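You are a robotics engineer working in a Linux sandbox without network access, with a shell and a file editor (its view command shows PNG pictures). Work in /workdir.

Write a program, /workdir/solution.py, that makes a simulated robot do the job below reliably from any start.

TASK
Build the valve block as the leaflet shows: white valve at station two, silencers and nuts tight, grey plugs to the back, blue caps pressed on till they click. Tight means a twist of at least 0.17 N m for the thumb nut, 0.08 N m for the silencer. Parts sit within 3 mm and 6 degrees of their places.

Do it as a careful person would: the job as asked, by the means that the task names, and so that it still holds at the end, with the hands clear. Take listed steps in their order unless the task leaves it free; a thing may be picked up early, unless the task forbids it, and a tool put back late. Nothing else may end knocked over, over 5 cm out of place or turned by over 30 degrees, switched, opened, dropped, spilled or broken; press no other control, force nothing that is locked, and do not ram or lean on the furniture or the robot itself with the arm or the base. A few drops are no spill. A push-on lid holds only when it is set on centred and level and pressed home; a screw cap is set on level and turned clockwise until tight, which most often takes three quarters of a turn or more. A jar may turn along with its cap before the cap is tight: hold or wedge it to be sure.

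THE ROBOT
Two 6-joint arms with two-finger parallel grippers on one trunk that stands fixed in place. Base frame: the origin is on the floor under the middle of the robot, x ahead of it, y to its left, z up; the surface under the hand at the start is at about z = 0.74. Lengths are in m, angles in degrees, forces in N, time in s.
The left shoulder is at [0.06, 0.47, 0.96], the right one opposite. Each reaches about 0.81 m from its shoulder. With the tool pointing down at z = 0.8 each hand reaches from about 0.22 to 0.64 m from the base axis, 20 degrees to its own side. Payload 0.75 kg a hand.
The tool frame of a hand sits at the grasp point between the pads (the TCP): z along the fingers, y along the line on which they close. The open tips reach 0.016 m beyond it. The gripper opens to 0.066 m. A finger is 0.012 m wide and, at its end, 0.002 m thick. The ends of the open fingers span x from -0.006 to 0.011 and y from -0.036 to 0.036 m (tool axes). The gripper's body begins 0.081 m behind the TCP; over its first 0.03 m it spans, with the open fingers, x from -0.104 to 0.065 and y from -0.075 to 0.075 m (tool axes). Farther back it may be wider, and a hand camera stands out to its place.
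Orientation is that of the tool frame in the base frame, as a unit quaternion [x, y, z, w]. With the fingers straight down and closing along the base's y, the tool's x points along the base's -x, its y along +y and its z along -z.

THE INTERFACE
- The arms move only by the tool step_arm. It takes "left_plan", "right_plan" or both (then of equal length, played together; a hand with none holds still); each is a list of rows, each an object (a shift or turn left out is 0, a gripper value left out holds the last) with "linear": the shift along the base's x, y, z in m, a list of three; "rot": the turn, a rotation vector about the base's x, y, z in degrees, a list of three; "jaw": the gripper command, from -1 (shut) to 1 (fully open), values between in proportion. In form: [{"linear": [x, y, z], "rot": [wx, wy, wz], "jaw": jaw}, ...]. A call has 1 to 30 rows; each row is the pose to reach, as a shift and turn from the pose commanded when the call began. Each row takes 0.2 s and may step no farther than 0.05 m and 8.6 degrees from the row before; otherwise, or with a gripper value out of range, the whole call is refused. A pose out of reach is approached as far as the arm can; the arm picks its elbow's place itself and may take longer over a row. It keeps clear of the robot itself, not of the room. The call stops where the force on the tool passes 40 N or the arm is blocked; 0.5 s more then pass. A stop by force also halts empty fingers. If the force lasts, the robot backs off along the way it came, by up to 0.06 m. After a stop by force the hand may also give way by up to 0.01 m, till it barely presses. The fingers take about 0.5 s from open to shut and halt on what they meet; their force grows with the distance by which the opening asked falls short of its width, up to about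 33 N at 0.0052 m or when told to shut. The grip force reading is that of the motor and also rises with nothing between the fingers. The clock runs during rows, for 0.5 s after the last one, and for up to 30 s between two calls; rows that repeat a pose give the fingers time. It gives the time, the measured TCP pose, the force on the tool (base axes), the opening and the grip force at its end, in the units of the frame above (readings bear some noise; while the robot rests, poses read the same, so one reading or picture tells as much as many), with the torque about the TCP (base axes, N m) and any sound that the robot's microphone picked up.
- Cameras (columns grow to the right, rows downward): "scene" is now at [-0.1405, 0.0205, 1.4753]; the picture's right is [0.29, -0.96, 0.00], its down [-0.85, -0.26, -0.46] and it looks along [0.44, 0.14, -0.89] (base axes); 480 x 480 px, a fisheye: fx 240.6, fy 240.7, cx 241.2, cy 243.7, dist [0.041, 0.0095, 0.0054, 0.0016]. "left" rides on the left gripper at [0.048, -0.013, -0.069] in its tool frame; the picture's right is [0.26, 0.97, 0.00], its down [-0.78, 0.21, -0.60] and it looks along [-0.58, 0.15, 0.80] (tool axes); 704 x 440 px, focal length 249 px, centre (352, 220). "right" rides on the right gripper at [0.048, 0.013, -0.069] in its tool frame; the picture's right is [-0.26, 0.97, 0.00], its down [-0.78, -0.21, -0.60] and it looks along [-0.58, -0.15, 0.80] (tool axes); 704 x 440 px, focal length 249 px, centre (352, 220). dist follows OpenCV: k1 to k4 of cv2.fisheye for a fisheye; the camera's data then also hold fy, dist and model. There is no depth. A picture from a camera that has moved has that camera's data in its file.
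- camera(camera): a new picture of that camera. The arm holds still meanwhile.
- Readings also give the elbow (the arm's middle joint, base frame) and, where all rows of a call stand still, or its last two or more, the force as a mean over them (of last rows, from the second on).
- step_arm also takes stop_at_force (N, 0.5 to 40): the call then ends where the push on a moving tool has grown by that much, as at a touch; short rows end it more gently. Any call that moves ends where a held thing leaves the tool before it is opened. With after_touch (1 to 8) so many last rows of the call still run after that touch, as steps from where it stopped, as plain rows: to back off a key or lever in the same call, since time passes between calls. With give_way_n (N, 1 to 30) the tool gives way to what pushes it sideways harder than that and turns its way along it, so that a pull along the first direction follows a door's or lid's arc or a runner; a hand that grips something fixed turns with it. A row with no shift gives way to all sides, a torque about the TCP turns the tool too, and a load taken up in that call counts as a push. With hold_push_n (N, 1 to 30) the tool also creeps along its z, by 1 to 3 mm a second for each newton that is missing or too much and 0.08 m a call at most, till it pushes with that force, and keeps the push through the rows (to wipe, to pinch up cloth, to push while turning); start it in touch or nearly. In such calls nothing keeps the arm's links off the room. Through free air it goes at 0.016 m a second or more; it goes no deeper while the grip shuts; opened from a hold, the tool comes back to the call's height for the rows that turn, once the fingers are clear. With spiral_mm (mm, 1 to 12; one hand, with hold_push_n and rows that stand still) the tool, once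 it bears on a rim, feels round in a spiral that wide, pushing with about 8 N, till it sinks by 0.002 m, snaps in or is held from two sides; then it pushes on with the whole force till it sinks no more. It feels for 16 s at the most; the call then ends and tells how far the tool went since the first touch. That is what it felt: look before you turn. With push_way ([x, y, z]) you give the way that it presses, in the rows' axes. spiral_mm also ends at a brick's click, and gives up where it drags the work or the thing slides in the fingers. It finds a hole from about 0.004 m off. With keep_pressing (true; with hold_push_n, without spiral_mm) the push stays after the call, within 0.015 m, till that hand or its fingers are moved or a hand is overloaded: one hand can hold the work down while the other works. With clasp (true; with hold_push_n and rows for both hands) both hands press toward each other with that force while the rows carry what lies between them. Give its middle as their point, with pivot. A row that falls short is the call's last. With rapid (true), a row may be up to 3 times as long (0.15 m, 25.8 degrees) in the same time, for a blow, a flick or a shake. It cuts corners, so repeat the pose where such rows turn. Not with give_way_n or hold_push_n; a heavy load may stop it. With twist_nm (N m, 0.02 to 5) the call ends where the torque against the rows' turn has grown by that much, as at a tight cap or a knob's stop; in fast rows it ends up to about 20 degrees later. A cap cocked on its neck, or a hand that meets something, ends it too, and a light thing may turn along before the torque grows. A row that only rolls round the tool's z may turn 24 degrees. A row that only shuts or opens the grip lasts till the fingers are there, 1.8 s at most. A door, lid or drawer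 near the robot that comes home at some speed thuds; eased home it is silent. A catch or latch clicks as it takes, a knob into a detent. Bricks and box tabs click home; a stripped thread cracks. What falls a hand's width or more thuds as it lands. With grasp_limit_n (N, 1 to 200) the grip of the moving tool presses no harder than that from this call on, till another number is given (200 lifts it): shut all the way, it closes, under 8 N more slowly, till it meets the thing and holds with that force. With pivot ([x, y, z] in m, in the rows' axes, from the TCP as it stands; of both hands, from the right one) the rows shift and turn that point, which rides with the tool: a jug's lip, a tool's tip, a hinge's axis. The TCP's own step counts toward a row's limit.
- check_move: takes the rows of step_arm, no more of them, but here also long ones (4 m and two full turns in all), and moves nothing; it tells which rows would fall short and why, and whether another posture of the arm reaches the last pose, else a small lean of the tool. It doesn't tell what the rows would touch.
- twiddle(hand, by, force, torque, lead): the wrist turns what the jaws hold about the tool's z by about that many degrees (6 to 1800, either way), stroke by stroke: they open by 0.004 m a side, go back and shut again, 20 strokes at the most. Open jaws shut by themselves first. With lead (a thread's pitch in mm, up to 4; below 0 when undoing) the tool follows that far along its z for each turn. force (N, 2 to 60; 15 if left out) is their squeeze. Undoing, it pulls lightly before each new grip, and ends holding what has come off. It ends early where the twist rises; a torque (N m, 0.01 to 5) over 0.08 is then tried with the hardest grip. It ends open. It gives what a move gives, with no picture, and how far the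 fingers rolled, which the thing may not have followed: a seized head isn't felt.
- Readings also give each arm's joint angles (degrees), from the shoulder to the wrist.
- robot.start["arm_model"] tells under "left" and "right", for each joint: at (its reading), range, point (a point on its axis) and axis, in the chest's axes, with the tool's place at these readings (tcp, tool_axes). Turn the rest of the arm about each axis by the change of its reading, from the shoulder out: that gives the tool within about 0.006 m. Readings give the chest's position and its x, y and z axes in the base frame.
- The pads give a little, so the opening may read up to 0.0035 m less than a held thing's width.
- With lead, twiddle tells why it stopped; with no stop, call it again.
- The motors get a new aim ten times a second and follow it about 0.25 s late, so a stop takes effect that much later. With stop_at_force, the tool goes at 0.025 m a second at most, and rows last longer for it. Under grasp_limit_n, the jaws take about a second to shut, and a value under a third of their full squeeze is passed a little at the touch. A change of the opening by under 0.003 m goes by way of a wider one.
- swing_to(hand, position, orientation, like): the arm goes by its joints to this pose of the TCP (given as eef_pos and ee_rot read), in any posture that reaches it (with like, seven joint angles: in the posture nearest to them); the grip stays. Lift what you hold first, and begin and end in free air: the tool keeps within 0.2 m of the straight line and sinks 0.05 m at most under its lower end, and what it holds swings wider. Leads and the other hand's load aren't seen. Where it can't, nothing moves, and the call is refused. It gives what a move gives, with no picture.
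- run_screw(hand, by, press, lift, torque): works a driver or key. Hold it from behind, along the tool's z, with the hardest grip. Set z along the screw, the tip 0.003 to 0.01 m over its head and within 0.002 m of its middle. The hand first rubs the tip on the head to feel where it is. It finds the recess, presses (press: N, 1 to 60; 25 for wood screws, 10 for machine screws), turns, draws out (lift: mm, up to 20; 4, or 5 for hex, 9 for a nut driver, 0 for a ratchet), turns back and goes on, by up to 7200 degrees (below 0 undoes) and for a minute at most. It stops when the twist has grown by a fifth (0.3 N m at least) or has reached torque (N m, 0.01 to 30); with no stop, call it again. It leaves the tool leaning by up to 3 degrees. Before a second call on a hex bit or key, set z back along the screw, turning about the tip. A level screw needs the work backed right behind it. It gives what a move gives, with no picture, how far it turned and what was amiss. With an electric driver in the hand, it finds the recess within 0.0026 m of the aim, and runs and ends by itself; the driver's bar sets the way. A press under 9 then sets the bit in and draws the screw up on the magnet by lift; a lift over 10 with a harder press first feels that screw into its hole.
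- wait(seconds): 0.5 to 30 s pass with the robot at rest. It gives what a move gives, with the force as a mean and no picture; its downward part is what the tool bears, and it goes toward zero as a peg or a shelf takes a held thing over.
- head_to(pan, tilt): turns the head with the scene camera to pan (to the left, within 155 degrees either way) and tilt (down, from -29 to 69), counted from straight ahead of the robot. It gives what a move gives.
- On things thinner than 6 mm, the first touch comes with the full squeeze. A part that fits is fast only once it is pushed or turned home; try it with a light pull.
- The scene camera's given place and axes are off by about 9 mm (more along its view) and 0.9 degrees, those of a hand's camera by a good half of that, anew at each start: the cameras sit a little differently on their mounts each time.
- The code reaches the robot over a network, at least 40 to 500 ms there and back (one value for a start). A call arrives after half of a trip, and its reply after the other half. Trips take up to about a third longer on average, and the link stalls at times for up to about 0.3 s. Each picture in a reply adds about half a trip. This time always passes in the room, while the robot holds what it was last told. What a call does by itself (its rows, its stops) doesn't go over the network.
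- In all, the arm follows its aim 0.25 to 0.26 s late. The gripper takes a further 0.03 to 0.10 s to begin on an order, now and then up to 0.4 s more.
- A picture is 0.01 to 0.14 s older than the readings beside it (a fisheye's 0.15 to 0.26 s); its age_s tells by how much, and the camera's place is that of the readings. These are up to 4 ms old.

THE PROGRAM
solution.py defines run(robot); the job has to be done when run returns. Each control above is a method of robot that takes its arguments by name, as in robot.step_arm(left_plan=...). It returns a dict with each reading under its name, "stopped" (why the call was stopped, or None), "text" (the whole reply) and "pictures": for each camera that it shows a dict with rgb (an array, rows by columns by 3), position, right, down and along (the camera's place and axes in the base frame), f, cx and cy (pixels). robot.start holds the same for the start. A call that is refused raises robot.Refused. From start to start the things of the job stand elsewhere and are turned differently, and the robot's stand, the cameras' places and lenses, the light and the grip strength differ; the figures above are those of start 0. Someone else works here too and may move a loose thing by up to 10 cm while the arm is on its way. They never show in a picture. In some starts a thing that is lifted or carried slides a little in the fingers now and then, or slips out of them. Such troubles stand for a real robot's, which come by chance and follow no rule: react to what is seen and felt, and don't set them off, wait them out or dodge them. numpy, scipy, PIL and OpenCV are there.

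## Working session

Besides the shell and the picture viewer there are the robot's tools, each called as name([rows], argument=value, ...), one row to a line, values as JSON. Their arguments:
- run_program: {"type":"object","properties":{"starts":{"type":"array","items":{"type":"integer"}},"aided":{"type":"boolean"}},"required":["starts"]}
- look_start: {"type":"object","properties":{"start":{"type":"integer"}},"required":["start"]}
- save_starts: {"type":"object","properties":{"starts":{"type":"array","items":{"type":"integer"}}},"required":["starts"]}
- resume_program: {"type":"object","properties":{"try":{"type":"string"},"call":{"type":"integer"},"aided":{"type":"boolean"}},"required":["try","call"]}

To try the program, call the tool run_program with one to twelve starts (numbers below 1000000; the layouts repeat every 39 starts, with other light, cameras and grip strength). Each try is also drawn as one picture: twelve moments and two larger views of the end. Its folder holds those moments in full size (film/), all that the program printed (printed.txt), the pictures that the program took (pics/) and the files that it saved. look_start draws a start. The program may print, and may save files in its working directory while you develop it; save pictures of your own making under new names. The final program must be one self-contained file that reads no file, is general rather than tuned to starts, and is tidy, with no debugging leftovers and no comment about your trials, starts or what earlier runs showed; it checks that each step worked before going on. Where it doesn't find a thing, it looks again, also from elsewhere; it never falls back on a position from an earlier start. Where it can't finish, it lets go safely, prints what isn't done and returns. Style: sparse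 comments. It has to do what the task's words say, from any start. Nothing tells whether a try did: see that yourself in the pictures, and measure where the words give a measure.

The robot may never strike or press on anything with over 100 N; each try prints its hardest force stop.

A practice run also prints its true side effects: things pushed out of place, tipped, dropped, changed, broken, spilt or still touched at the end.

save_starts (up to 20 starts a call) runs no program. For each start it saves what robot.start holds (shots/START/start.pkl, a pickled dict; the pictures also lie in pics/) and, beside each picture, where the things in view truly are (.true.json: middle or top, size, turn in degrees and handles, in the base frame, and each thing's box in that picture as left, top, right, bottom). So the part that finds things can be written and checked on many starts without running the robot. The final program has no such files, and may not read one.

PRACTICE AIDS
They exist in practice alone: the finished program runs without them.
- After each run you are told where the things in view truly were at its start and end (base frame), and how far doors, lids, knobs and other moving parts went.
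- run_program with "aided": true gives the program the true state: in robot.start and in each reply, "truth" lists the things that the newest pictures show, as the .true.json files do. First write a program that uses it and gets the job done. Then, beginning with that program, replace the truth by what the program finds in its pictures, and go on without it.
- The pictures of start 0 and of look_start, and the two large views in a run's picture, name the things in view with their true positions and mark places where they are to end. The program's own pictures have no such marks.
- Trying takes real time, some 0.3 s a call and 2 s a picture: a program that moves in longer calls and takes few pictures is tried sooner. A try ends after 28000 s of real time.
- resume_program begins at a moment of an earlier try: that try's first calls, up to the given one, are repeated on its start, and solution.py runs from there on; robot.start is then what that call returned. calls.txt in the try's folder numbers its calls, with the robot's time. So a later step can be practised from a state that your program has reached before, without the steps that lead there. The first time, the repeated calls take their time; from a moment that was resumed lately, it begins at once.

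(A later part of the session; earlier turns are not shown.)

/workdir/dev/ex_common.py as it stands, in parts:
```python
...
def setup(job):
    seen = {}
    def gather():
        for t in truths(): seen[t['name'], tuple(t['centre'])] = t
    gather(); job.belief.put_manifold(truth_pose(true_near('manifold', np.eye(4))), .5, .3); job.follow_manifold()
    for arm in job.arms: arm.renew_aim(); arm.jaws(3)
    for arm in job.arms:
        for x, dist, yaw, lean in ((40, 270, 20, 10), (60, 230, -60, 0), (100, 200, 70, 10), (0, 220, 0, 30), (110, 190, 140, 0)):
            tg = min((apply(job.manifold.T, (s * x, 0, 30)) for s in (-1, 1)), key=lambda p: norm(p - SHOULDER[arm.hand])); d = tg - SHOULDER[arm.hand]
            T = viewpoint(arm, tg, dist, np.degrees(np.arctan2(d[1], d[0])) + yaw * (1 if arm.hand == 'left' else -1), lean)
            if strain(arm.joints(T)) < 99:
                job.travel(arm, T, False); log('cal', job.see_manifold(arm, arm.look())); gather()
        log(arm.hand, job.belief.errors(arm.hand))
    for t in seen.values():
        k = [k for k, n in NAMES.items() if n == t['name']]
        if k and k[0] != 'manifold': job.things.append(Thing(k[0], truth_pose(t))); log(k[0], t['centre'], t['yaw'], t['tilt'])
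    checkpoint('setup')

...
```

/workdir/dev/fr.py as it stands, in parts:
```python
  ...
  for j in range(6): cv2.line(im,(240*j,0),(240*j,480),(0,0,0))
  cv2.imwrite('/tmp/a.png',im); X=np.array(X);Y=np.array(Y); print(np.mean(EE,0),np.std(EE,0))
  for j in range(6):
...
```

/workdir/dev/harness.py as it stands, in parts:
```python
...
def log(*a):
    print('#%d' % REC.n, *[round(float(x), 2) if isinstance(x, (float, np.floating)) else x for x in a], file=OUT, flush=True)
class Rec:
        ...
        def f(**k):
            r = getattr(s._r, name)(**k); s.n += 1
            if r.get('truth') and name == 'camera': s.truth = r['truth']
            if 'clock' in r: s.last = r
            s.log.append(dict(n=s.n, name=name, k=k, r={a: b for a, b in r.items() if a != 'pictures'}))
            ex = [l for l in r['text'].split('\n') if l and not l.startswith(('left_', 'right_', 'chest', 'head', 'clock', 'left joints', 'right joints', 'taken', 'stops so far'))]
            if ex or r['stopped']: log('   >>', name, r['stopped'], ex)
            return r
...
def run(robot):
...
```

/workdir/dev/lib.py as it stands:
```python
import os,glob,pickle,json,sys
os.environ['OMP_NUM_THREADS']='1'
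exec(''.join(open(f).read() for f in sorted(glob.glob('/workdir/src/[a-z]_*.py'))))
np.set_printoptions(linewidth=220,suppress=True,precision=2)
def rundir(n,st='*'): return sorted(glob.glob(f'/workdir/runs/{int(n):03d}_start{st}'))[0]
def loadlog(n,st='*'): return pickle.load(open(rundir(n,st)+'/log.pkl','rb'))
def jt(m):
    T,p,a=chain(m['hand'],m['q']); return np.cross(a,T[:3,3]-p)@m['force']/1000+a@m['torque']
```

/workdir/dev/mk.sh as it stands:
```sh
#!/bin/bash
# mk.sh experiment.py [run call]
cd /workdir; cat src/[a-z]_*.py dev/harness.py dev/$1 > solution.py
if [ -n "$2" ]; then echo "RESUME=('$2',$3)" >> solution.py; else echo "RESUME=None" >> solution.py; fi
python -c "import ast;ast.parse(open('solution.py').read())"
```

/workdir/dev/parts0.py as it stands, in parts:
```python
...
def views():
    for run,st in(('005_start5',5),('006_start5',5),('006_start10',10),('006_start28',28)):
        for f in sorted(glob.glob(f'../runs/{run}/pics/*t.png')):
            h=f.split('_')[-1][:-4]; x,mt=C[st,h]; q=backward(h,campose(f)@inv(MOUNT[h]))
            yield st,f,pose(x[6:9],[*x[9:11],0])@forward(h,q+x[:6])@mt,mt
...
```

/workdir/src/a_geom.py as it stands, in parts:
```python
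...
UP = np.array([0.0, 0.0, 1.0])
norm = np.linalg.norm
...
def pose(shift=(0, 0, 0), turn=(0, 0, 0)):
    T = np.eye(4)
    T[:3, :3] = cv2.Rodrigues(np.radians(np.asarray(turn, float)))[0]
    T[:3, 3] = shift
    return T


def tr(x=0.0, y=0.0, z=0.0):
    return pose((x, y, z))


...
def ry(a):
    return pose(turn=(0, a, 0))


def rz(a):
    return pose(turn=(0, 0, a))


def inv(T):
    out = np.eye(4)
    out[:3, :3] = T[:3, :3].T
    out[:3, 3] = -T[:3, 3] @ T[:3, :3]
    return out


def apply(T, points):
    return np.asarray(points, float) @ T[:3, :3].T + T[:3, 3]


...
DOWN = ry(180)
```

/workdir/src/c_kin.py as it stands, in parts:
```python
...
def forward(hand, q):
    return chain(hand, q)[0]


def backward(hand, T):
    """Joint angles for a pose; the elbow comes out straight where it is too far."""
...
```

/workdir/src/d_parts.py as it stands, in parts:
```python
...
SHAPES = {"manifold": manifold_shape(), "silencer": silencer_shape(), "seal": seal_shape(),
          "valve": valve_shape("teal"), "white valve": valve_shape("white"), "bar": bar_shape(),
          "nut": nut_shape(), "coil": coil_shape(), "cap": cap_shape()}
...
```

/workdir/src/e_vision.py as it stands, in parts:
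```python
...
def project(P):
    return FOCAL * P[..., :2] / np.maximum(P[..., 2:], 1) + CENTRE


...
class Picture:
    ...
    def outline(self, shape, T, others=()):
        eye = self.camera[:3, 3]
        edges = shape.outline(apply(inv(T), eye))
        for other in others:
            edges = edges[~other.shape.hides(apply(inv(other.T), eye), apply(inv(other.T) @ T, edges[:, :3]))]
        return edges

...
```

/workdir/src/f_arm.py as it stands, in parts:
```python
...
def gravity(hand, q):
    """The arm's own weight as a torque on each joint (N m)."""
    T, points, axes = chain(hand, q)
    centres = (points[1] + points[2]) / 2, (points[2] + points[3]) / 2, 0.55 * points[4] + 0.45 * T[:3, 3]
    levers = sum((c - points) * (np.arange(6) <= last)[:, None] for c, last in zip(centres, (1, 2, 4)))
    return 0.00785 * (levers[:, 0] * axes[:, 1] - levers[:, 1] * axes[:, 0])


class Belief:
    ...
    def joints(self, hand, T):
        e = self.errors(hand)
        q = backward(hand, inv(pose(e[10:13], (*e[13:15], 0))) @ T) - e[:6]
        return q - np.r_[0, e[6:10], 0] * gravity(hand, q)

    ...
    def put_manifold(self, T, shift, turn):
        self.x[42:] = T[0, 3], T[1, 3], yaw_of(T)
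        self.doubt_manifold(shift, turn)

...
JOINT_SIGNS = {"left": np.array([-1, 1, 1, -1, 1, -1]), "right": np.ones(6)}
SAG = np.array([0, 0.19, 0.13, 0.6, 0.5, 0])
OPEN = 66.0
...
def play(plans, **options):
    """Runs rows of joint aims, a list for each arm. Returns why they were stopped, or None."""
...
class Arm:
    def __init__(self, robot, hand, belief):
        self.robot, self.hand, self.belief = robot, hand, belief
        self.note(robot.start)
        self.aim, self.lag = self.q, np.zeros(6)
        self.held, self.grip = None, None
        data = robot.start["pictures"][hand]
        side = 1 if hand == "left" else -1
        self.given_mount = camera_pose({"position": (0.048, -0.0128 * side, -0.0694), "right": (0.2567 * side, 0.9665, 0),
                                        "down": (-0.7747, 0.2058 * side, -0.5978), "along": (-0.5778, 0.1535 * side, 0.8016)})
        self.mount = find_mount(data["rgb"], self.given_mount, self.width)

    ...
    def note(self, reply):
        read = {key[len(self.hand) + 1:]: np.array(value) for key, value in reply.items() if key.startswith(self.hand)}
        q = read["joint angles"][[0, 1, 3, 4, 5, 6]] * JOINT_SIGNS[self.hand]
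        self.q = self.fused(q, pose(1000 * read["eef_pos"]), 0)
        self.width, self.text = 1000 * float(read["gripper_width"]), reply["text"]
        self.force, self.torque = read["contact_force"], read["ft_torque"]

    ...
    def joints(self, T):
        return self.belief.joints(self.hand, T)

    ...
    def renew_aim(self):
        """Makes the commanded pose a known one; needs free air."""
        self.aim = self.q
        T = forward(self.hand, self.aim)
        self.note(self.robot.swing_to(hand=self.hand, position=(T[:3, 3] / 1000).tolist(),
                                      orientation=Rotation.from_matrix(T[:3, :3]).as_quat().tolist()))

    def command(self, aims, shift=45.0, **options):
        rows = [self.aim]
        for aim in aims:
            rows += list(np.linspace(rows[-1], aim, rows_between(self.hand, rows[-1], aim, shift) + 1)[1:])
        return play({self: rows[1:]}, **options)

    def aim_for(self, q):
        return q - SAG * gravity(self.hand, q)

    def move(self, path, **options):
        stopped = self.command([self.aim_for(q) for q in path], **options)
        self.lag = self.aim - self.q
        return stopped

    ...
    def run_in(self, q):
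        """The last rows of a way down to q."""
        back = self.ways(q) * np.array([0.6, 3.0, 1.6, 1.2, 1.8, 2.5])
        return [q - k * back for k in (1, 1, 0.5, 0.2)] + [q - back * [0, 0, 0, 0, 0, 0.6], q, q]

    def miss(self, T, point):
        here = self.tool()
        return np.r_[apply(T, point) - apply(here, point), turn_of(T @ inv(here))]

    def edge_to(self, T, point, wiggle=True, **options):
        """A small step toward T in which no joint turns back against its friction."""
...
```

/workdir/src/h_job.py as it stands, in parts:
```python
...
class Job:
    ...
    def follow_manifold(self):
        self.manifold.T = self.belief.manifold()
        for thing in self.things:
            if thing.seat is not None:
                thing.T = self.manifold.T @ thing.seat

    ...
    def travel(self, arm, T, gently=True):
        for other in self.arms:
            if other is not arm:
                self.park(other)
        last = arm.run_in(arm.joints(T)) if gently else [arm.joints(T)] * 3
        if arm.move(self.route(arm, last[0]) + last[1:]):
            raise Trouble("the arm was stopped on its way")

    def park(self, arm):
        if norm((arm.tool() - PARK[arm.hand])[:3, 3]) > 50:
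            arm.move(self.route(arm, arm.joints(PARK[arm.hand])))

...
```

```bash
cd /workdir/dev && cat > show.py <<'E'
from lib import *
# show.py run[:start] cols scale n n n [crop=x0,y0,x1,y1] [plain]
r=sys.argv[1].split(':'); d=rundir(*r); cols=int(sys.argv[2]); sc=float(sys.argv[3]); crop=[0,0,704,440]; ns=[]; plain=False
for a in sys.argv[4:]:
    if a.startswith('crop='): crop=[int(x) for x in a[5:].split(',')]
    elif a=='plain': plain=True
    else: ns.append(int(a))
P={p['n']:p for p in loadlog(*r)['pics']}; ims=[]
files=sorted([f for f in glob.glob(d+'/pics/*t.png') if '/000_' not in f],key=lambda f:int(f.split('/')[-1].split('_')[0])); files=dict(zip(sorted(P)[::-1],files[::-1]))
for n in ns:
    n=min(P,key=lambda k:abs(k-n+.1)); p=P[n]; im=cv2.resize(cv2.imread(files[n]),None,fx=sc,fy=sc,interpolation=cv2.INTER_CUBIC if sc>=1 else cv2.INTER_AREA); best={}
    for k,T0,T,q,seen in p['fits']:
        key=[b for b in best if b[0]==k and norm(best[b][0][:3,3]-T[:3,3])<(150 if k=='manifold' else 25)]; key=key[0] if key else (k,len(best))
        if key not in best or q>best[key][1]: best[key]=(T,q)
    for (k,_),(T,q) in ([] if plain else best.items()):
        E=SHAPES[k].outline(inv(T)[:3,3]); X=apply(T,E[:,:3])
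        for u in project(X[X[:,2]>5]):
            if abs(u).max()<2000: cv2.circle(im,tuple(np.round(((u+.5)*sc-.5)*16).astype(int)),8,(0,255,0) if k=='manifold' else (0,255,255) if k=='seal' else (0,0,255),-1,cv2.LINE_AA,4)
    c=(np.array(crop)*sc).astype(int); im=im[c[1]:c[3],c[0]:c[2]].copy(); cv2.putText(im,str(n),(2,14),0,.5,(0,255,255),1); ims.append(im)
ims+=[ims[0]*0]*(-len(ims)%cols)
cv2.imwrite('/tmp/a.png',np.vstack([np.hstack(ims[i:i+cols]) for i in range(0,len(ims),cols)]))
E
python show.py 11 3 1.4 38 44 55 64 67 73 94 100 110 crop=160,0,540,300
```

```text
(no output)
```

View /tmp/a.png

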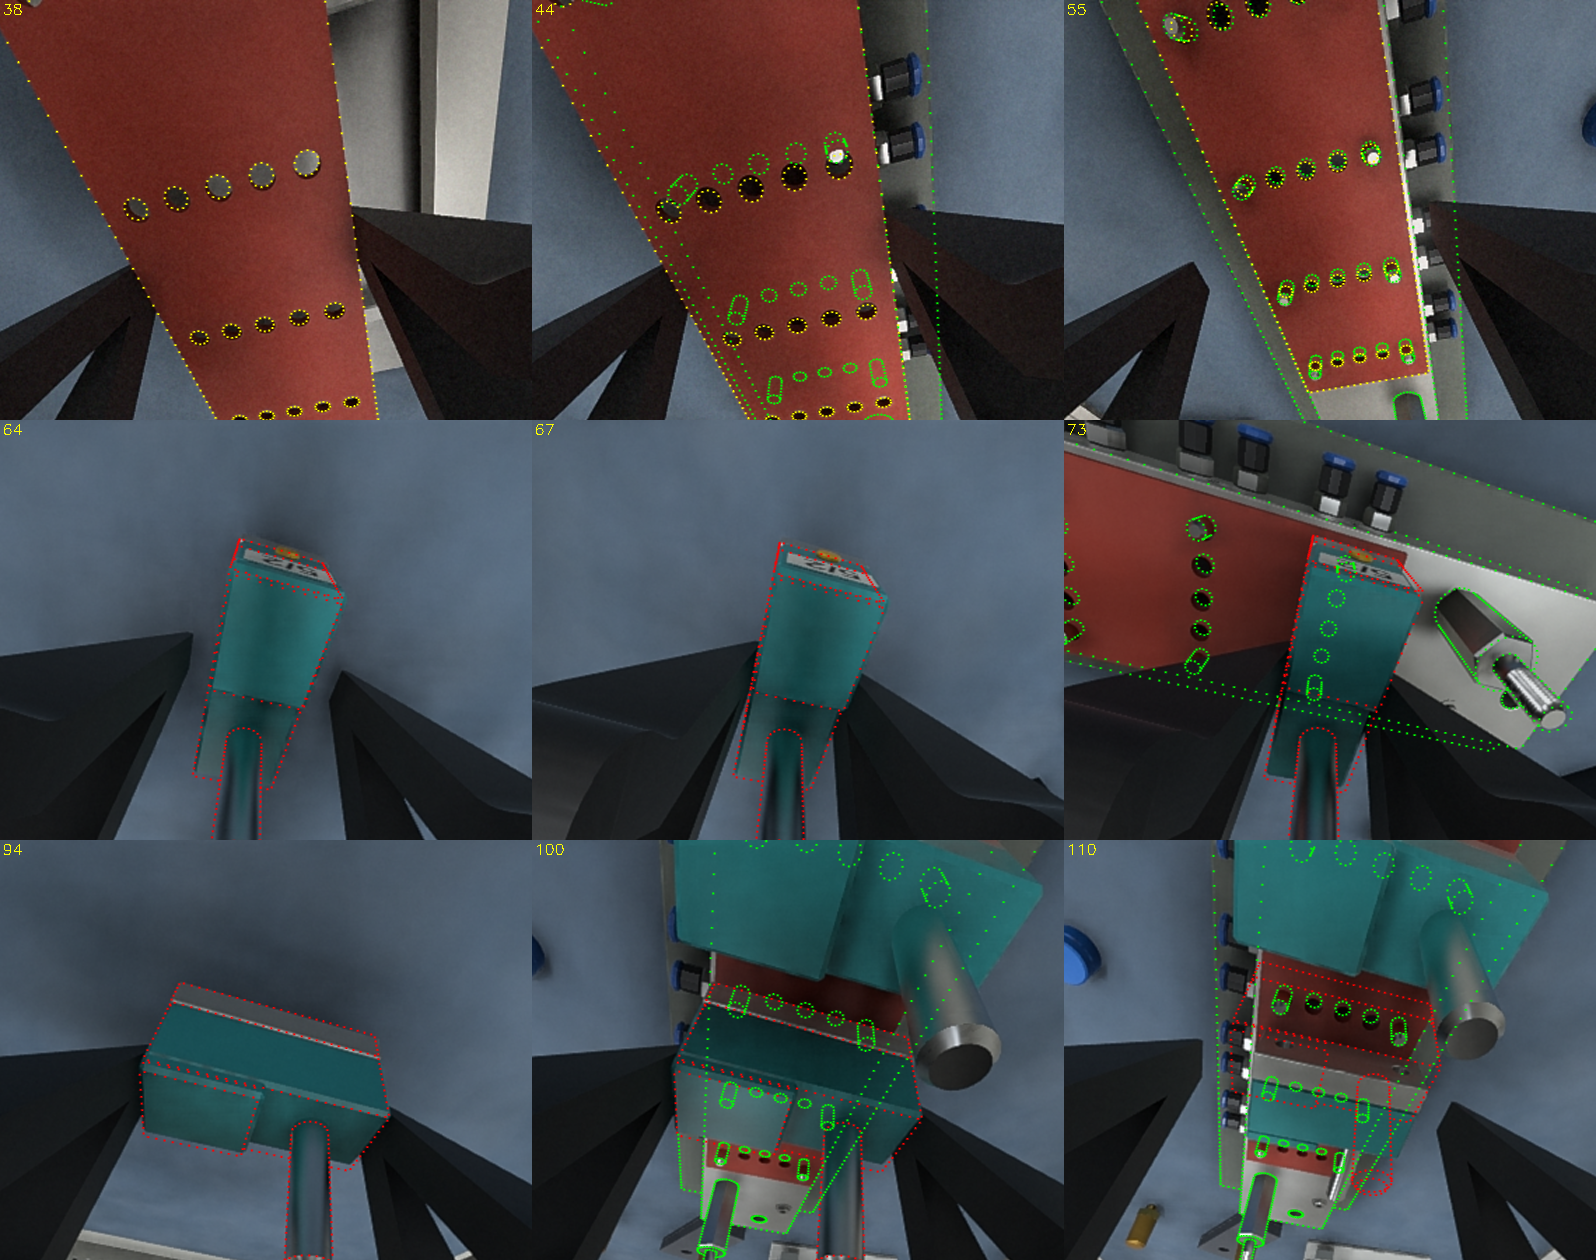

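```bash
cd /workdir/dev && cat > ex2.py <<'E'
def main(job):
    for arm in job.arms: arm.renew_aim()
    job.belief.put_manifold(tr(900,0,740),1,1); job.follow_manifold()
    arm = job.arms[0]; R = np.eye(6)[5]
    for P in ((400, 40, 930), (380, 150, 930)):
        T = tr(*P) @ DOWN @ ry(-8); q = arm.joints(T); Z = rz(-q[0])[:3, :3]
        job.travel(arm, T)
        def err(T): return Z @ (forward('left', arm.q) - T)[:3, 3]
        E = []
        for k in range(6): arm.move(arm.run_in(q)); E.append(err(T))
        log('repeat', q[2], np.array(E).T.round(1).tolist())
        for mode in 'ABCDEFH':
            arm.move(arm.run_in(q)); E = [err(T)]; L = []
            for k in range(1, 13):
                Tk = tr(z=-4 * k) @ T; t = arm.aim_for(arm.joints(Tk))
                if mode == 'H':
                    X = forward('left', t); arm.note(REC.swing_to(hand='left', position=(X[:3, 3] / 1000).tolist(), orientation=Rotation.from_matrix(X[:3, :3]).as_quat().tolist())); arm.aim = t
                else:
                    rows = dict(A=[t, t], B=[t - 1.5 * R, t, t], C=[t - 8 * R, t, t], D=[t - 3 * R, t + 3 * R, t - 3 * R, t, t], E=list(np.linspace(arm.aim, t, 5)[1:]) + [t], F=[t, t])[mode]
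                    play({arm: rows}, **(dict(stop_at_force=35) if mode == 'F' else {}))
                E.append(err(Tk)); L.append(arm.aim - arm.q)
            E = np.array(E); log(mode, 'std', E[1:].std(0), 'dstd', np.diff(E[1:], axis=0).std(0), 'lag', np.mean(L, 0), np.std(L, 0)); log('    ', E[:, 0].round(1), E[:, 1].round(1))
E
./mk.sh ex2.py
```

```text
(no output)
```

run_program(starts=[8], aided=true)

```text
start 8: the program ran to its end; ended at 295 s after 199 calls; force stops 0; side effects: none; picture: runs/012_start8/film.png
truly, at the start (base frame, m): valve manifold middle [0.412, -0.042, 0.785], turned -92.0 degrees; seal plate middle [0.53, -0.37, 0.757], turned -86.0 degrees; clamp bar middle [0.46, -0.375, 0.76], turned -86.0 degrees; solenoid valve middle [0.498, 0.251, 0.772], turned 105.0 degrees; valve coil middle [0.485, 0.175, 0.754], turned -140.0 degrees; solenoid valve middle [0.526, 0.091, 0.772], turned 73.0 degrees; valve coil middle [0.414, 0.352, 0.754], turned 113.0 degrees; solenoid valve middle [0.351, 0.255, 0.772], turned 174.0 degrees; valve coil middle [0.277, 0.354, 0.754], turned 50.0 degrees; solenoid valve middle [0.594, 0.364, 0.772], turned 6.0 degrees; valve coil middle [0.662, 0.242, 0.754], turned -177.0 degrees; coil cap middle [0.293, 0.127, 0.746], turned -172.0 degrees; coil cap middle [0.247, -0.035, 0.746], turned 103.0 degrees; coil cap middle [0.27, -0.072, 0.746], turned 100.0 degrees; coil cap middle [0.306, -0.041, 0.746], turned 92.0 degrees; thumb nut middle [0.299, -0.13, 0.747], turned -33.0 degrees
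truly, at the end (base frame, m): valve manifold middle [0.412, -0.042, 0.785], turned -92.0 degrees; seal plate middle [0.53, -0.37, 0.757], turned -86.0 degrees; clamp bar middle [0.46, -0.375, 0.76], turned -86.0 degrees; solenoid valve middle [0.498, 0.251, 0.772], turned 105.0 degrees; valve coil middle [0.485, 0.175, 0.754], turned -140.0 degrees; solenoid valve middle [0.526, 0.091, 0.772], turned 73.0 degrees; valve coil middle [0.414, 0.352, 0.754], turned 113.0 degrees; solenoid valve middle [0.351, 0.255, 0.772], turned 174.0 degrees; valve coil middle [0.277, 0.354, 0.754], turned 50.0 degrees; solenoid valve middle [0.594, 0.364, 0.772], turned 6.0 degrees; valve coil middle [0.662, 0.242, 0.754], turned -177.0 degrees; coil cap middle [0.293, 0.127, 0.746], turned -172.0 degrees; coil cap middle [0.306, -0.041, 0.746], turned 92.0 degrees; silencer middle [0.382, -0.266, 0.766], turned 60.0 degrees; leaflet middle [0.708, -0.032, 0.873], turned -79.0 degrees; ribbed rest middle [0.505, -0.372, 0.747], turned -86.0 degrees
```

```bash
cd /workdir; cat $(ls -d runs/* | tail -1)/out.txt | cut -c1-220
```

```text
#10 repeat 57.5 [[1.1, 2.6, 1.6, 2.7, 1.1, 0.9], [-0.8, -1.3, -0.6, -0.7, -0.9, -0.4], [10.7, 10.2, 10.7, 11.3, 10.9, 13.1]]
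#23 A std [0.28 0.15 0.49] dstd [0.36 0.19 0.63] lag [-0.06 -0.51  0.3   0.16 -0.46 -0.25] [0.02 0.08 0.13 0.03 0.08 0.07]
#23      [1.3 2.4 2.1 2.4 2.3 2.9 2.7 2.9 2.6 2.7 2.8 2.4 3.1] [ 0.1  0.  -0.   0.2  0.1  0.2  0.1  0.5  0.1  0.3  0.3  0.3  0.4]
#36 B std [0.49 0.58 1.07] dstd [0.71 0.29 1.13] lag [-0.1  -0.54  0.04  0.12 -0.26  0.12] [0.07 0.09 0.28 0.1  0.22 0.2 ]
#36      [2.7 2.2 2.8 1.9 2.4 1.8 2.3 2.5 2.5 2.2 2.6 0.9 1.6] [-0.1 -0.4 -0.1  0.   0.4  1.   0.7  1.   1.2  0.8  0.8  1.3  1.6]
#49 C std [0.56 0.35 0.86] dstd [0.6  0.28 1.44] lag [-0.04 -0.53  0.04  0.03 -0.23  0.17] [0.02 0.13 0.26 0.09 0.17 0.12]
#49      [2.1 2.2 2.6 3.3 2.7 1.3 1.7 2.2 1.7 1.9 2.5 2.8 2.9] [-0.8  0.1 -0.1 -0.1  0.1  0.8  0.8  0.7  0.7  0.6  1.   0.5  0.5]
#62 D std [0.62 0.43 0.76] dstd [0.7  0.31 1.27] lag [-0.1  -0.74  0.16  0.15 -0.25  0.02] [0.05 0.08 0.21 0.06 0.12 0.19]
#62      [1.3 1.6 2.7 1.9 1.5 2.8 3.2 2.3 2.5 3.  2.9 3.5 3. ] [-0.7 -0.3  0.1  0.4  0.5  0.6  0.3  0.8  0.7  0.9  0.5  1.2  1.4]
#75 E std [0.47 0.1  0.73] dstd [0.63 0.11 0.85] lag [-0.15 -0.48  0.06  0.05 -0.2  -0.27] [0.01 0.11 0.2  0.02 0.17 0.06]
#75      [1.6 2.1 2.5 2.  1.8 2.3 2.8 2.2 3.6 2.8 2.6 2.7 2.6] [1.2 1.3 1.3 1.5 1.4 1.4 1.4 1.4 1.4 1.4 1.3 1.6 1.6]
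#88 F std [0.48 0.12 0.53] dstd [0.41 0.16 0.7 ] lag [-0.27 -0.51  0.17  0.24 -0.17 -0.48] [0.03 0.16 0.24 0.07 0.1  0.12]
#88      [2.3 2.9 2.7 2.7 3.1 3.3 3.5 3.9 3.5 2.6 2.2 2.7 2.6] [2.3 1.9 1.9 1.9 2.1 1.9 1.8 2.  2.1 1.9 2.1 2.1 2.1]
#101 H std [0.51 0.21 0.67] dstd [0.54 0.13 0.53] lag [ 0.05 -0.4   0.05  0.04 -0.29 -0.08] [0.02 0.1  0.14 0.03 0.09 0.11]
#101      [0.7 1.5 2.1 1.7 2.2 1.8 2.2 2.7 2.1 2.9 2.5 3.2 2.8] [-0.6 -0.6 -0.5 -0.7 -0.7 -0.5 -0.3 -0.4 -0.3 -0.3 -0.2 -0.2 -0. ]
#108 repeat 91.11 [[2.2, 2.7, 1.7, 1.5, 2.8, 2.4], [0.1, -0.8, -1.2, -0.8, -1.3, -1.2], [10.1, 10.0, 9.0, 9.7, 10.6, 8.3]]
#121 A std [0.42 0.14 0.42] dstd [0.36 0.14 0.38] lag [ 0.08 -0.37  0.12  0.05 -0.3  -0.23] [0.03 0.06 0.12 0.03 0.09 0.09]
#121      [2.9 2.8 2.7 3.1 2.4 2.2 2.2 2.7 3.2 3.4 3.4 3.2 3.1] [-0.6 -0.6 -0.7 -0.8 -0.8 -0.5 -0.6 -0.6 -0.4 -0.5 -0.6 -0.4 -0.5]
#134 B std [0.53 0.23 0.85] dstd [0.42 0.25 1.01] lag [ 0.   -0.44  0.17 -0.02 -0.25  0.19] [0.03 0.12 0.12 0.05 0.14 0.18]
#134      [2.2 2.6 2.  2.9 3.  3.  3.3 3.3 3.8 3.7 3.5 3.9 3.6] [-1.  -0.4  0.1  0.1  0.1  0.3  0.4  0.5  0.3  0.1  0.2  0.5  0. ]
#147 C std [0.63 0.21 0.49] dstd [0.5  0.25 0.64] lag [-0.06 -0.57  0.31  0.07 -0.31  0.12] [0.02 0.09 0.14 0.07 0.14 0.18]
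#147      [3.8 2.8 3.3 3.7 3.1 2.9 3.4 3.4 4.2 3.7 3.6 4.7 5. ] [ 0.5  0.6  0.4  0.7  0.3 -0.1  0.3  0.5  0.8  0.5  0.6  0.5  0.5]
#160 D std [0.51 0.35 0.71] dstd [0.49 0.38 0.99] lag [-0.02 -0.71  0.51  0.01 -0.34  0.26] [0.04 0.09 0.14 0.08 0.11 0.16]
#160      [5.2 4.2 4.3 4.4 4.2 3.7 3.7 5.  5.4 5.  4.9 4.5 5. ] [ 1.6  1.1  0.1  0.1 -0.   0.2  0.   0.1  0.4  0.6  0.8  0.7  0.1]
#173 E std [0.61 0.31 0.42] dstd [0.45 0.27 0.54] lag [-0.01 -0.78  0.9   0.13 -0.8  -0.19] [0.06 0.08 0.12 0.09 0.1  0.16]
#173      [3.9 4.1 4.2 4.4 5.  5.3 5.  4.8 4.5 5.3 4.9 5.9 6.1] [-0.5 -0.7 -0.5  0.3  0.2  0.3  0.   0.2  0.3  0.2 -0.  -0.1 -0.3]
#186 F std [0.63 0.15 0.41] dstd [0.32 0.11 0.44] lag [-0.07 -0.8   0.86  0.08 -0.64 -0.28] [0.02 0.08 0.11 0.03 0.06 0.13]
#186      [3.9 4.  4.1 4.8 5.3 5.4 5.6 5.7 5.3 5.9 5.9 5.9 5.5] [0.5 0.5 0.4 0.5 0.4 0.5 0.5 0.6 0.6 0.9 0.8 0.8 0.7]
#199 H std [0.36 0.17 0.89] dstd [0.19 0.15 0.7 ] lag [-0.13 -0.29  0.19  0.32 -0.41 -0.62] [0.02 0.11 0.04 0.09 0.04 0.06]
#199      [2.9 2.  2.4 2.6 2.8 2.8 2.7 2.8 2.8 3.2 3.1 3.3 3.3] [0.6 0.5 0.6 0.6 0.2 0.2 0.2 0.  0.2 0.2 0.2 0.2 0.3]
```

```bash
cd /workdir/dev && python - <<'E'
s=open('../src/f_arm.py').read()
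s=s.replace('''    def aim_for(self, q):
        return q - SAG * gravity(self.hand, q)

    def move(self, path, **options):
        stopped = self.command([self.aim_for(q) for q in path], **options)
''','''    def aims_for(self, path):
        """What to command so that the joints follow the path despite their sag and friction."""
        aims, last = [], self.q
        for q in path:
            load = gravity(self.hand, q)
            self.way, last = np.clip(self.way + (q - last) / 0.15, -1, 1), q
            aims.append(q - SAG * load + self.way * (FRICTION + [0, 0.058 * load[1], 0, 0, 0, 0]))
        return aims

    def move(self, path, **options):
        stopped = self.command(self.aims_for(path), **options)
''').replace("SAG = np.array([0, 0.19, 0.13, 0.6, 0.5, 0])","SAG = np.array([0, 0.195, 0.09, 0.6, 0.6, 0])\nFRICTION = np.array([0.13, 0.75, 0.45, 0.15, 0.28, 0.25])").replace("self.aim, self.lag = self.q, np.zeros(6)","self.aim, self.lag, self.way = self.q, np.zeros(6), np.zeros(6)")
open('../src/f_arm.py','w').write(s)
E
cat > ex2.py <<'E'
def main(job):
    for arm in job.arms: arm.renew_aim()
    job.belief.put_manifold(tr(900,0,740),1,1); job.follow_manifold()
    arm = job.arms[0]; job.park(job.arms[1]); Z0=np.zeros(3)
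    for mode in ('cart', 'nnls', 'rev', 'diag'):
        rng = np.random.default_rng(0); EE = []
        for n in range(10):
            while True:
                T = tr(rng.uniform(330, 520), rng.uniform(-20, 200), 860) @ rz(rng.uniform(-90, 0)) @ DOWN @ ry(-rng.choice([0, 16])); q = arm.joints(T)
                if 40 < q[2] < 90: break
            Z = rz(-q[0])[:3, :3]; tang = Z[1]; arm.renew_aim()
            side = lambda z: (-tang * 0.15 * z if mode == 'diag' else 0)
            arm.move([arm.joints(pose(UP * 60 - 8 * tang) @ T)] * 2 + (arm.run_in(arm.joints(tr(z=24) @ T)) if mode == 'nnls' else [arm.joints(pose(UP * 40 - 6 * tang) @ T)] + [arm.joints(pose(UP * 24 + side(24)) @ T)] * 2))
            E = [Z @ arm.miss(tr(z=24) @ T, Z0)[:3]]; way = 1
            for z in (20, 16, 12, 8, 4, 0):
                Tk = pose(UP * z + side(z)) @ T
                if mode == 'nnls': arm.edge_to(Tk, Z0, False)
                else:
                    d = arm.miss(Tk, Z0)[:3] * [.8, .8, 1]; t = d @ tang
                    if mode == 'diag': d += .2 * t * tang
                    if mode == 'rev' and t * way < -0.35: way = -way; d += way * tang * 1.2
                    t = backward('left', pose(d) @ forward('left', arm.aim)); arm.command([t, t])
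                E.append(Z @ arm.miss(Tk, Z0)[:3])
            E = np.array(E); EE.append(E); log(mode, int(q[2]), E[:, 0].round(1), E[:, 1].round(1), arm.miss(T, Z0)[3:])
        log(mode, 'rms\n', np.sqrt(np.mean(np.square(EE), 0)).T)
E
./mk.sh ex2.py
```

```text
(no output)
```

run_program(starts=[8], aided=true)

```text
start 8: the program ran to its end; ended at 429 s after 323 calls; force stops 0; side effects: none; picture: runs/013_start8/film.png
truly, at the start (base frame, m): valve manifold middle [0.412, -0.042, 0.785], turned -92.0 degrees; seal plate middle [0.53, -0.37, 0.757], turned -86.0 degrees; clamp bar middle [0.46, -0.375, 0.76], turned -86.0 degrees; solenoid valve middle [0.498, 0.251, 0.772], turned 105.0 degrees; valve coil middle [0.485, 0.175, 0.754], turned -140.0 degrees; solenoid valve middle [0.526, 0.091, 0.772], turned 73.0 degrees; valve coil middle [0.414, 0.352, 0.754], turned 113.0 degrees; solenoid valve middle [0.351, 0.255, 0.772], turned 174.0 degrees; valve coil middle [0.277, 0.354, 0.754], turned 50.0 degrees; solenoid valve middle [0.594, 0.364, 0.772], turned 6.0 degrees; valve coil middle [0.662, 0.242, 0.754], turned -177.0 degrees; coil cap middle [0.293, 0.127, 0.746], turned -172.0 degrees; coil cap middle [0.247, -0.035, 0.746], turned 103.0 degrees; coil cap middle [0.27, -0.072, 0.746], turned 100.0 degrees; coil cap middle [0.306, -0.041, 0.746], turned 92.0 degrees; thumb nut middle [0.299, -0.13, 0.747], turned -33.0 degrees
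truly, at the end (base frame, m): valve manifold middle [0.412, -0.042, 0.785], turned -92.0 degrees; seal plate middle [0.53, -0.37, 0.757], turned -86.0 degrees; clamp bar middle [0.46, -0.375, 0.76], turned -86.0 degrees; solenoid valve middle [0.498, 0.251, 0.772], turned 105.0 degrees; valve coil middle [0.485, 0.175, 0.754], turned -140.0 degrees; solenoid valve middle [0.526, 0.091, 0.772], turned 73.0 degrees; valve coil middle [0.414, 0.352, 0.754], turned 113.0 degrees; solenoid valve middle [0.351, 0.255, 0.772], turned 174.0 degrees; valve coil middle [0.277, 0.354, 0.754], turned 50.0 degrees; solenoid valve middle [0.594, 0.364, 0.772], turned 6.0 degrees; valve coil middle [0.662, 0.242, 0.754], turned -177.0 degrees; coil cap middle [0.293, 0.127, 0.746], turned -172.0 degrees; coil cap middle [0.306, -0.041, 0.746], turned 92.0 degrees; silencer middle [0.382, -0.266, 0.766], turned 60.0 degrees; leaflet middle [0.708, -0.032, 0.873], turned -79.0 degrees; ribbed rest middle [0.505, -0.372, 0.747], turned -86.0 degrees
```

```bash
cd /workdir; cat $(ls -d runs/* | tail -1)/out.txt | cut -c1-220
```

```text
#11 cart 71 [ 0.7  0.1 -0.2  0.7  0.3 -0.1  0.1] [-1.4 -1.5 -0.8 -0.1  0.2  0.5  0.6] [-0.01 -0.03  0.02]
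#19 cart 55 [ 0.2 -0.  -0.1  0.4 -0.  -0.  -0.3] [ 1.7 -0.4 -1.  -1.1 -1.2 -0.1 -0.1] [0.06 0.08 0.14]
#27 cart 86 [ 0.1 -0.1 -0.   0.3  0.2  0.1 -0.6] [-1.5 -1.7 -0.8 -0.8 -0.   0.7  0.9] [ 0.07 -0.01  0.03]
#35 cart 84 [-0.2 -0.6  0.5  0.2 -0.4 -0.6  0.5] [ 0.3 -0.1 -0.3 -0.5 -0.3 -0.4 -0.6] [-0.32 -0.11  0.04]
#43 cart 74 [-0.9 -0.3  0.8  1.   0.6 -0.4 -0.1] [ 1.9 -0.1 -0.5 -1.6 -1.9 -0.7 -0.1] [ 0.07 -0.06  0.32]
#51 cart 48 [ 0.6  0.   0.1  0.5  0.3 -0.3  0.2] [ 0.7 -0.3 -0.7 -0.8 -1.  -0.8 -0.4] [0.18 0.16 0.05]
#59 cart 81 [-1.1 -0.1  0.5 -0.2 -0.3  1.4  1.9] [ 0.6 -0.1 -0.8 -0.9 -0.9 -0.8  1. ] [-0.5  -0.33 -0.11]
#67 cart 48 [ 0.6  1.   1.2  1.4  0.1 -0.9 -2.8] [ 1.2  0.3  0.3  0.1 -0.9 -1.2 -1. ] [ 0.03  0.16 -0.04]
#75 cart 70 [ 1.9  2.1  2.1 -0.5 -1.3 -3.1  0.3] [-0.7 -1.  -1.  -0.8  0.1  0.5  0.6] [-0.31 -0.15  0.24]
#83 cart 82 [ 1.4  2.   2.   1.4 -0.6 -2.3 -3. ] [ 2.1  0.9 -1.3 -1.4 -1.6 -1.3 -0.7] [-0.19 -0.26 -0.06]
#83 cart rms
 [[0.93 0.98 1.06 0.8  0.54 1.36 1.45]
 [1.34 0.85 0.8  0.95 1.01 0.78 0.67]
 [1.33 1.25 1.36 1.16 0.77 1.37 1.65]]
#91 nnls 71 [ 0.1  0.5 -1.1 -0.3  0.3  0.4  1.5] [ 0.2  0.1 -0.5 -0.8 -0.1 -0.5  0.4] [ 0.09 -0.72  0.05]
#99 nnls 55 [ 1.3  1.2 -2.5 -0.   0.4  0.8  1.3] [ 0.1 -0.1 -0.3 -0.4 -1.  -0.6  0. ] [ 0.11 -0.61 -0.34]
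#107 nnls 86 [ 1.6  0.4  0.7 -1.1 -1.3  0.1  0. ] [ 0.1 -0.9 -0.7 -0.1 -0.2  0.8 -0. ] [ 0.09 -0.45  0.39]
#115 nnls 84 [ 1.   0.8  0.2  0.2 -1.9  0.1  1.3] [-0.2 -0.2 -0.3 -0.1 -0.   0.2  0.3] [ 0.11 -0.23  0.29]
#123 nnls 74 [ 1.4  0.5  0.4 -0.9  0.7  0.1 -0.7] [-0.4 -0.2 -0.4 -0.3  0.7 -0.2 -0.1] [ 0.28 -0.62 -0.01]
#131 nnls 48 [-0.9  0.1  0.9  1.2 -1.5  0.7  1. ] [ 1.8 -0.  -1.1 -1.1 -0.3  0.7 -1.3] [ 0.07 -0.87 -0.18]
#139 nnls 81 [-0.3  0.7  0.5 -0.1 -0.7 -0.8  1.1] [ 0.   0.1  0.   0.   0.4 -0.1 -0.4] [ 0.08 -0.22 -0.14]
#147 nnls 48 [-0.4  1.4  0.9 -0.7 -0.7 -0.4  0. ] [ 0.  -0.  -0.3 -0.1 -0.2 -0.2 -0.2] [ 0.23  0.05 -0.05]
#155 nnls 70 [ 0.  -0.  -0.2  0.4  0.  -0.8  0.6] [-0.8 -0.7 -0.6  0.4  0.5  0.5  0.5] [ 0.21 -0.56  0.14]
#163 nnls 82 [ 1.   1.4 -1.1 -2.3  1.3  0.9 -0.9] [-0.5 -0.1 -0.1 -0.1 -0.1  0.6  0.7] [0.56 0.   0.02]
#163 nnls rms
 [[0.98 0.84 1.06 0.97 1.03 0.6  0.98]
 [0.66 0.37 0.53 0.48 0.46 0.5  0.55]
 [2.35 1.51 1.29 1.13 1.11 0.78 0.93]]
#171 rev 71 [-1.  -0.4  1.1  1.4  0.5 -1.1 -0.8] [-0.2 -0.4 -0.3 -0.4 -0.6 -0.5  0.9] [-0.06  0.08  0.23]
#179 rev 55 [-0.5 -1.1 -0.2  0.6  0.9  0.3  0.6] [-0.3 -0.2 -0.3 -0.5 -0.2 -0.2 -0.3] [-0.06  0.08  0.17]
#187 rev 86 [-1.2  0.3  0.3  0.2 -0.1 -0.2 -0.1] [-0.8 -0.9  0.2  1.1  0.7  0.5 -0.9] [-0.03  0.21  0.05]
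#195 rev 84 [-0.8 -0.   0.7  0.2  0.1  0.2 -0.2] [-0.2 -0.4 -0.5  0.2  0.2  0.3  0.2] [-0.12 -0.09  0.17]
#203 rev 74 [ 0.2  0.6 -0.2  1.   0.9  0.9  0.1] [ 1.6 -0.3 -0.5 -0.7 -0.5 -0.5 -0.6] [ 0.05 -0.21  0.19]
#211 rev 48 [ 1.3  1.9 -0.  -0.1 -2.  -0.1  0.1] [-1.3 -2.4  0.1 -0.2  0.9  1.   0.8] [-0.26 -0.09  0.23]
#219 rev 81 [ 0.1  0.4 -0.6  0.   0.   0.3  0.3] [ 1.4 -0.8 -0.9  0.3  0.2  0.2  0.6] [0.07 0.02 0.12]
#227 rev 48 [ 0.6  0.5 -0.4  1.4  1.7  0.  -1.3] [-1.7 -1.7 -1.  -0.2  0.4  0.4  0.6] [-0.29  0.03  0.07]
#235 rev 70 [-2.2  0.   0.4 -0.2  0.8  0.3 -0.1] [-1.4 -1.4 -0.2  0.3  1.2  0.9  0.7] [-0.06 -0.11  0.11]
#243 rev 82 [-0.5 -0.5  0.6  0.8  0.8  0.4 -0.7] [ 0.4 -0.7 -0.8  0.7  0.7  0.2  0.1] [ 0.   -0.32  0.07]
#243 rev rms
 [[1.03 0.79 0.55 0.79 1.   0.51 0.59]
 [1.08 1.15 0.56 0.53 0.65 0.54 0.64]
 [1.34 1.   1.13 1.07 1.04 1.02 1.34]]
#251 diag 71 [ 0.1 -0.9  0.2  0.8  0.3 -0.1  0.1] [ 3.2 -0.1 -0.2  0.4 -0.5 -0.5  0.4] [-0.1  -0.    0.17]
#259 diag 55 [-1.3  0.6  0.6 -0.2  0.2  0.1  1.2] [ 4.  -0.3  0.3 -0.5 -0.2 -0.2  0. ] [-0.19 -0.03  0.12]
#267 diag 86 [ 0.5  0.1  0.5  0.1 -0.8  0.3  0.3] [ 2.4 -0.9 -0.1  0.4  0.9  0.6  0.5] [-0.46 -0.24  0.33]
#275 diag 84 [ 0.8  0.6  0.6 -0.7 -0.8  0.6  0.1] [ 4.3  0.1 -0.3 -1.2 -0.7 -0.2  0.5] [ 0.01 -0.07  0.03]
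#283 diag 74 [ 1.8  0.9  1.   1.1  0.3 -1.4 -3.3] [ 1.8 -0.9  0.1  0.5  1.1  1.1 -0.5] [ 0.05 -0.21  0.2 ]
#291 diag 48 [-1.2 -0.8  0.7  0.9  0.9  0.   0.7] [ 5.3 -0.9 -0.4 -0.  -0.1 -0.6 -0.4] [-0.06 -0.06  0.16]
#299 diag 81 [ 0.9  1.1  0.4 -1.1 -1.5 -0.6 -0.4] [ 3.8  0.8  0.2 -0.2 -0.4  0.2 -0.9] [-0.05  0.03  0.17]
#307 diag 48 [ 2.4  2.9 -0.7 -0.8 -1.9  0.5  0.6] [ 1.  -1.9  0.9  1.7  2.4 -0.4 -0.7] [-0.34 -0.15 -0.01]
#315 diag 70 [ 0.1  0.3  0.   0.1 -0.5 -0.2  0.9] [ 6.  -1.1 -1.1 -0.4  0.3  0.5 -0. ] [-0.36 -0.2  -0.14]
#323 diag 82 [ 0.5  0.6  1.   0.3 -0.4 -0.2  0.4] [ 3.9 -0.   0.4  0.8  0.1  0.5  0.2] [ 0.   -0.01 -0.05]
#323 diag rms
 [[1.18 1.14 0.65 0.72 0.92 0.57 1.2 ]
 [3.86 0.89 0.51 0.76 0.93 0.54 0.49]
 [1.66 1.66 1.28 1.79 1.02 1.75 1.16]]
```

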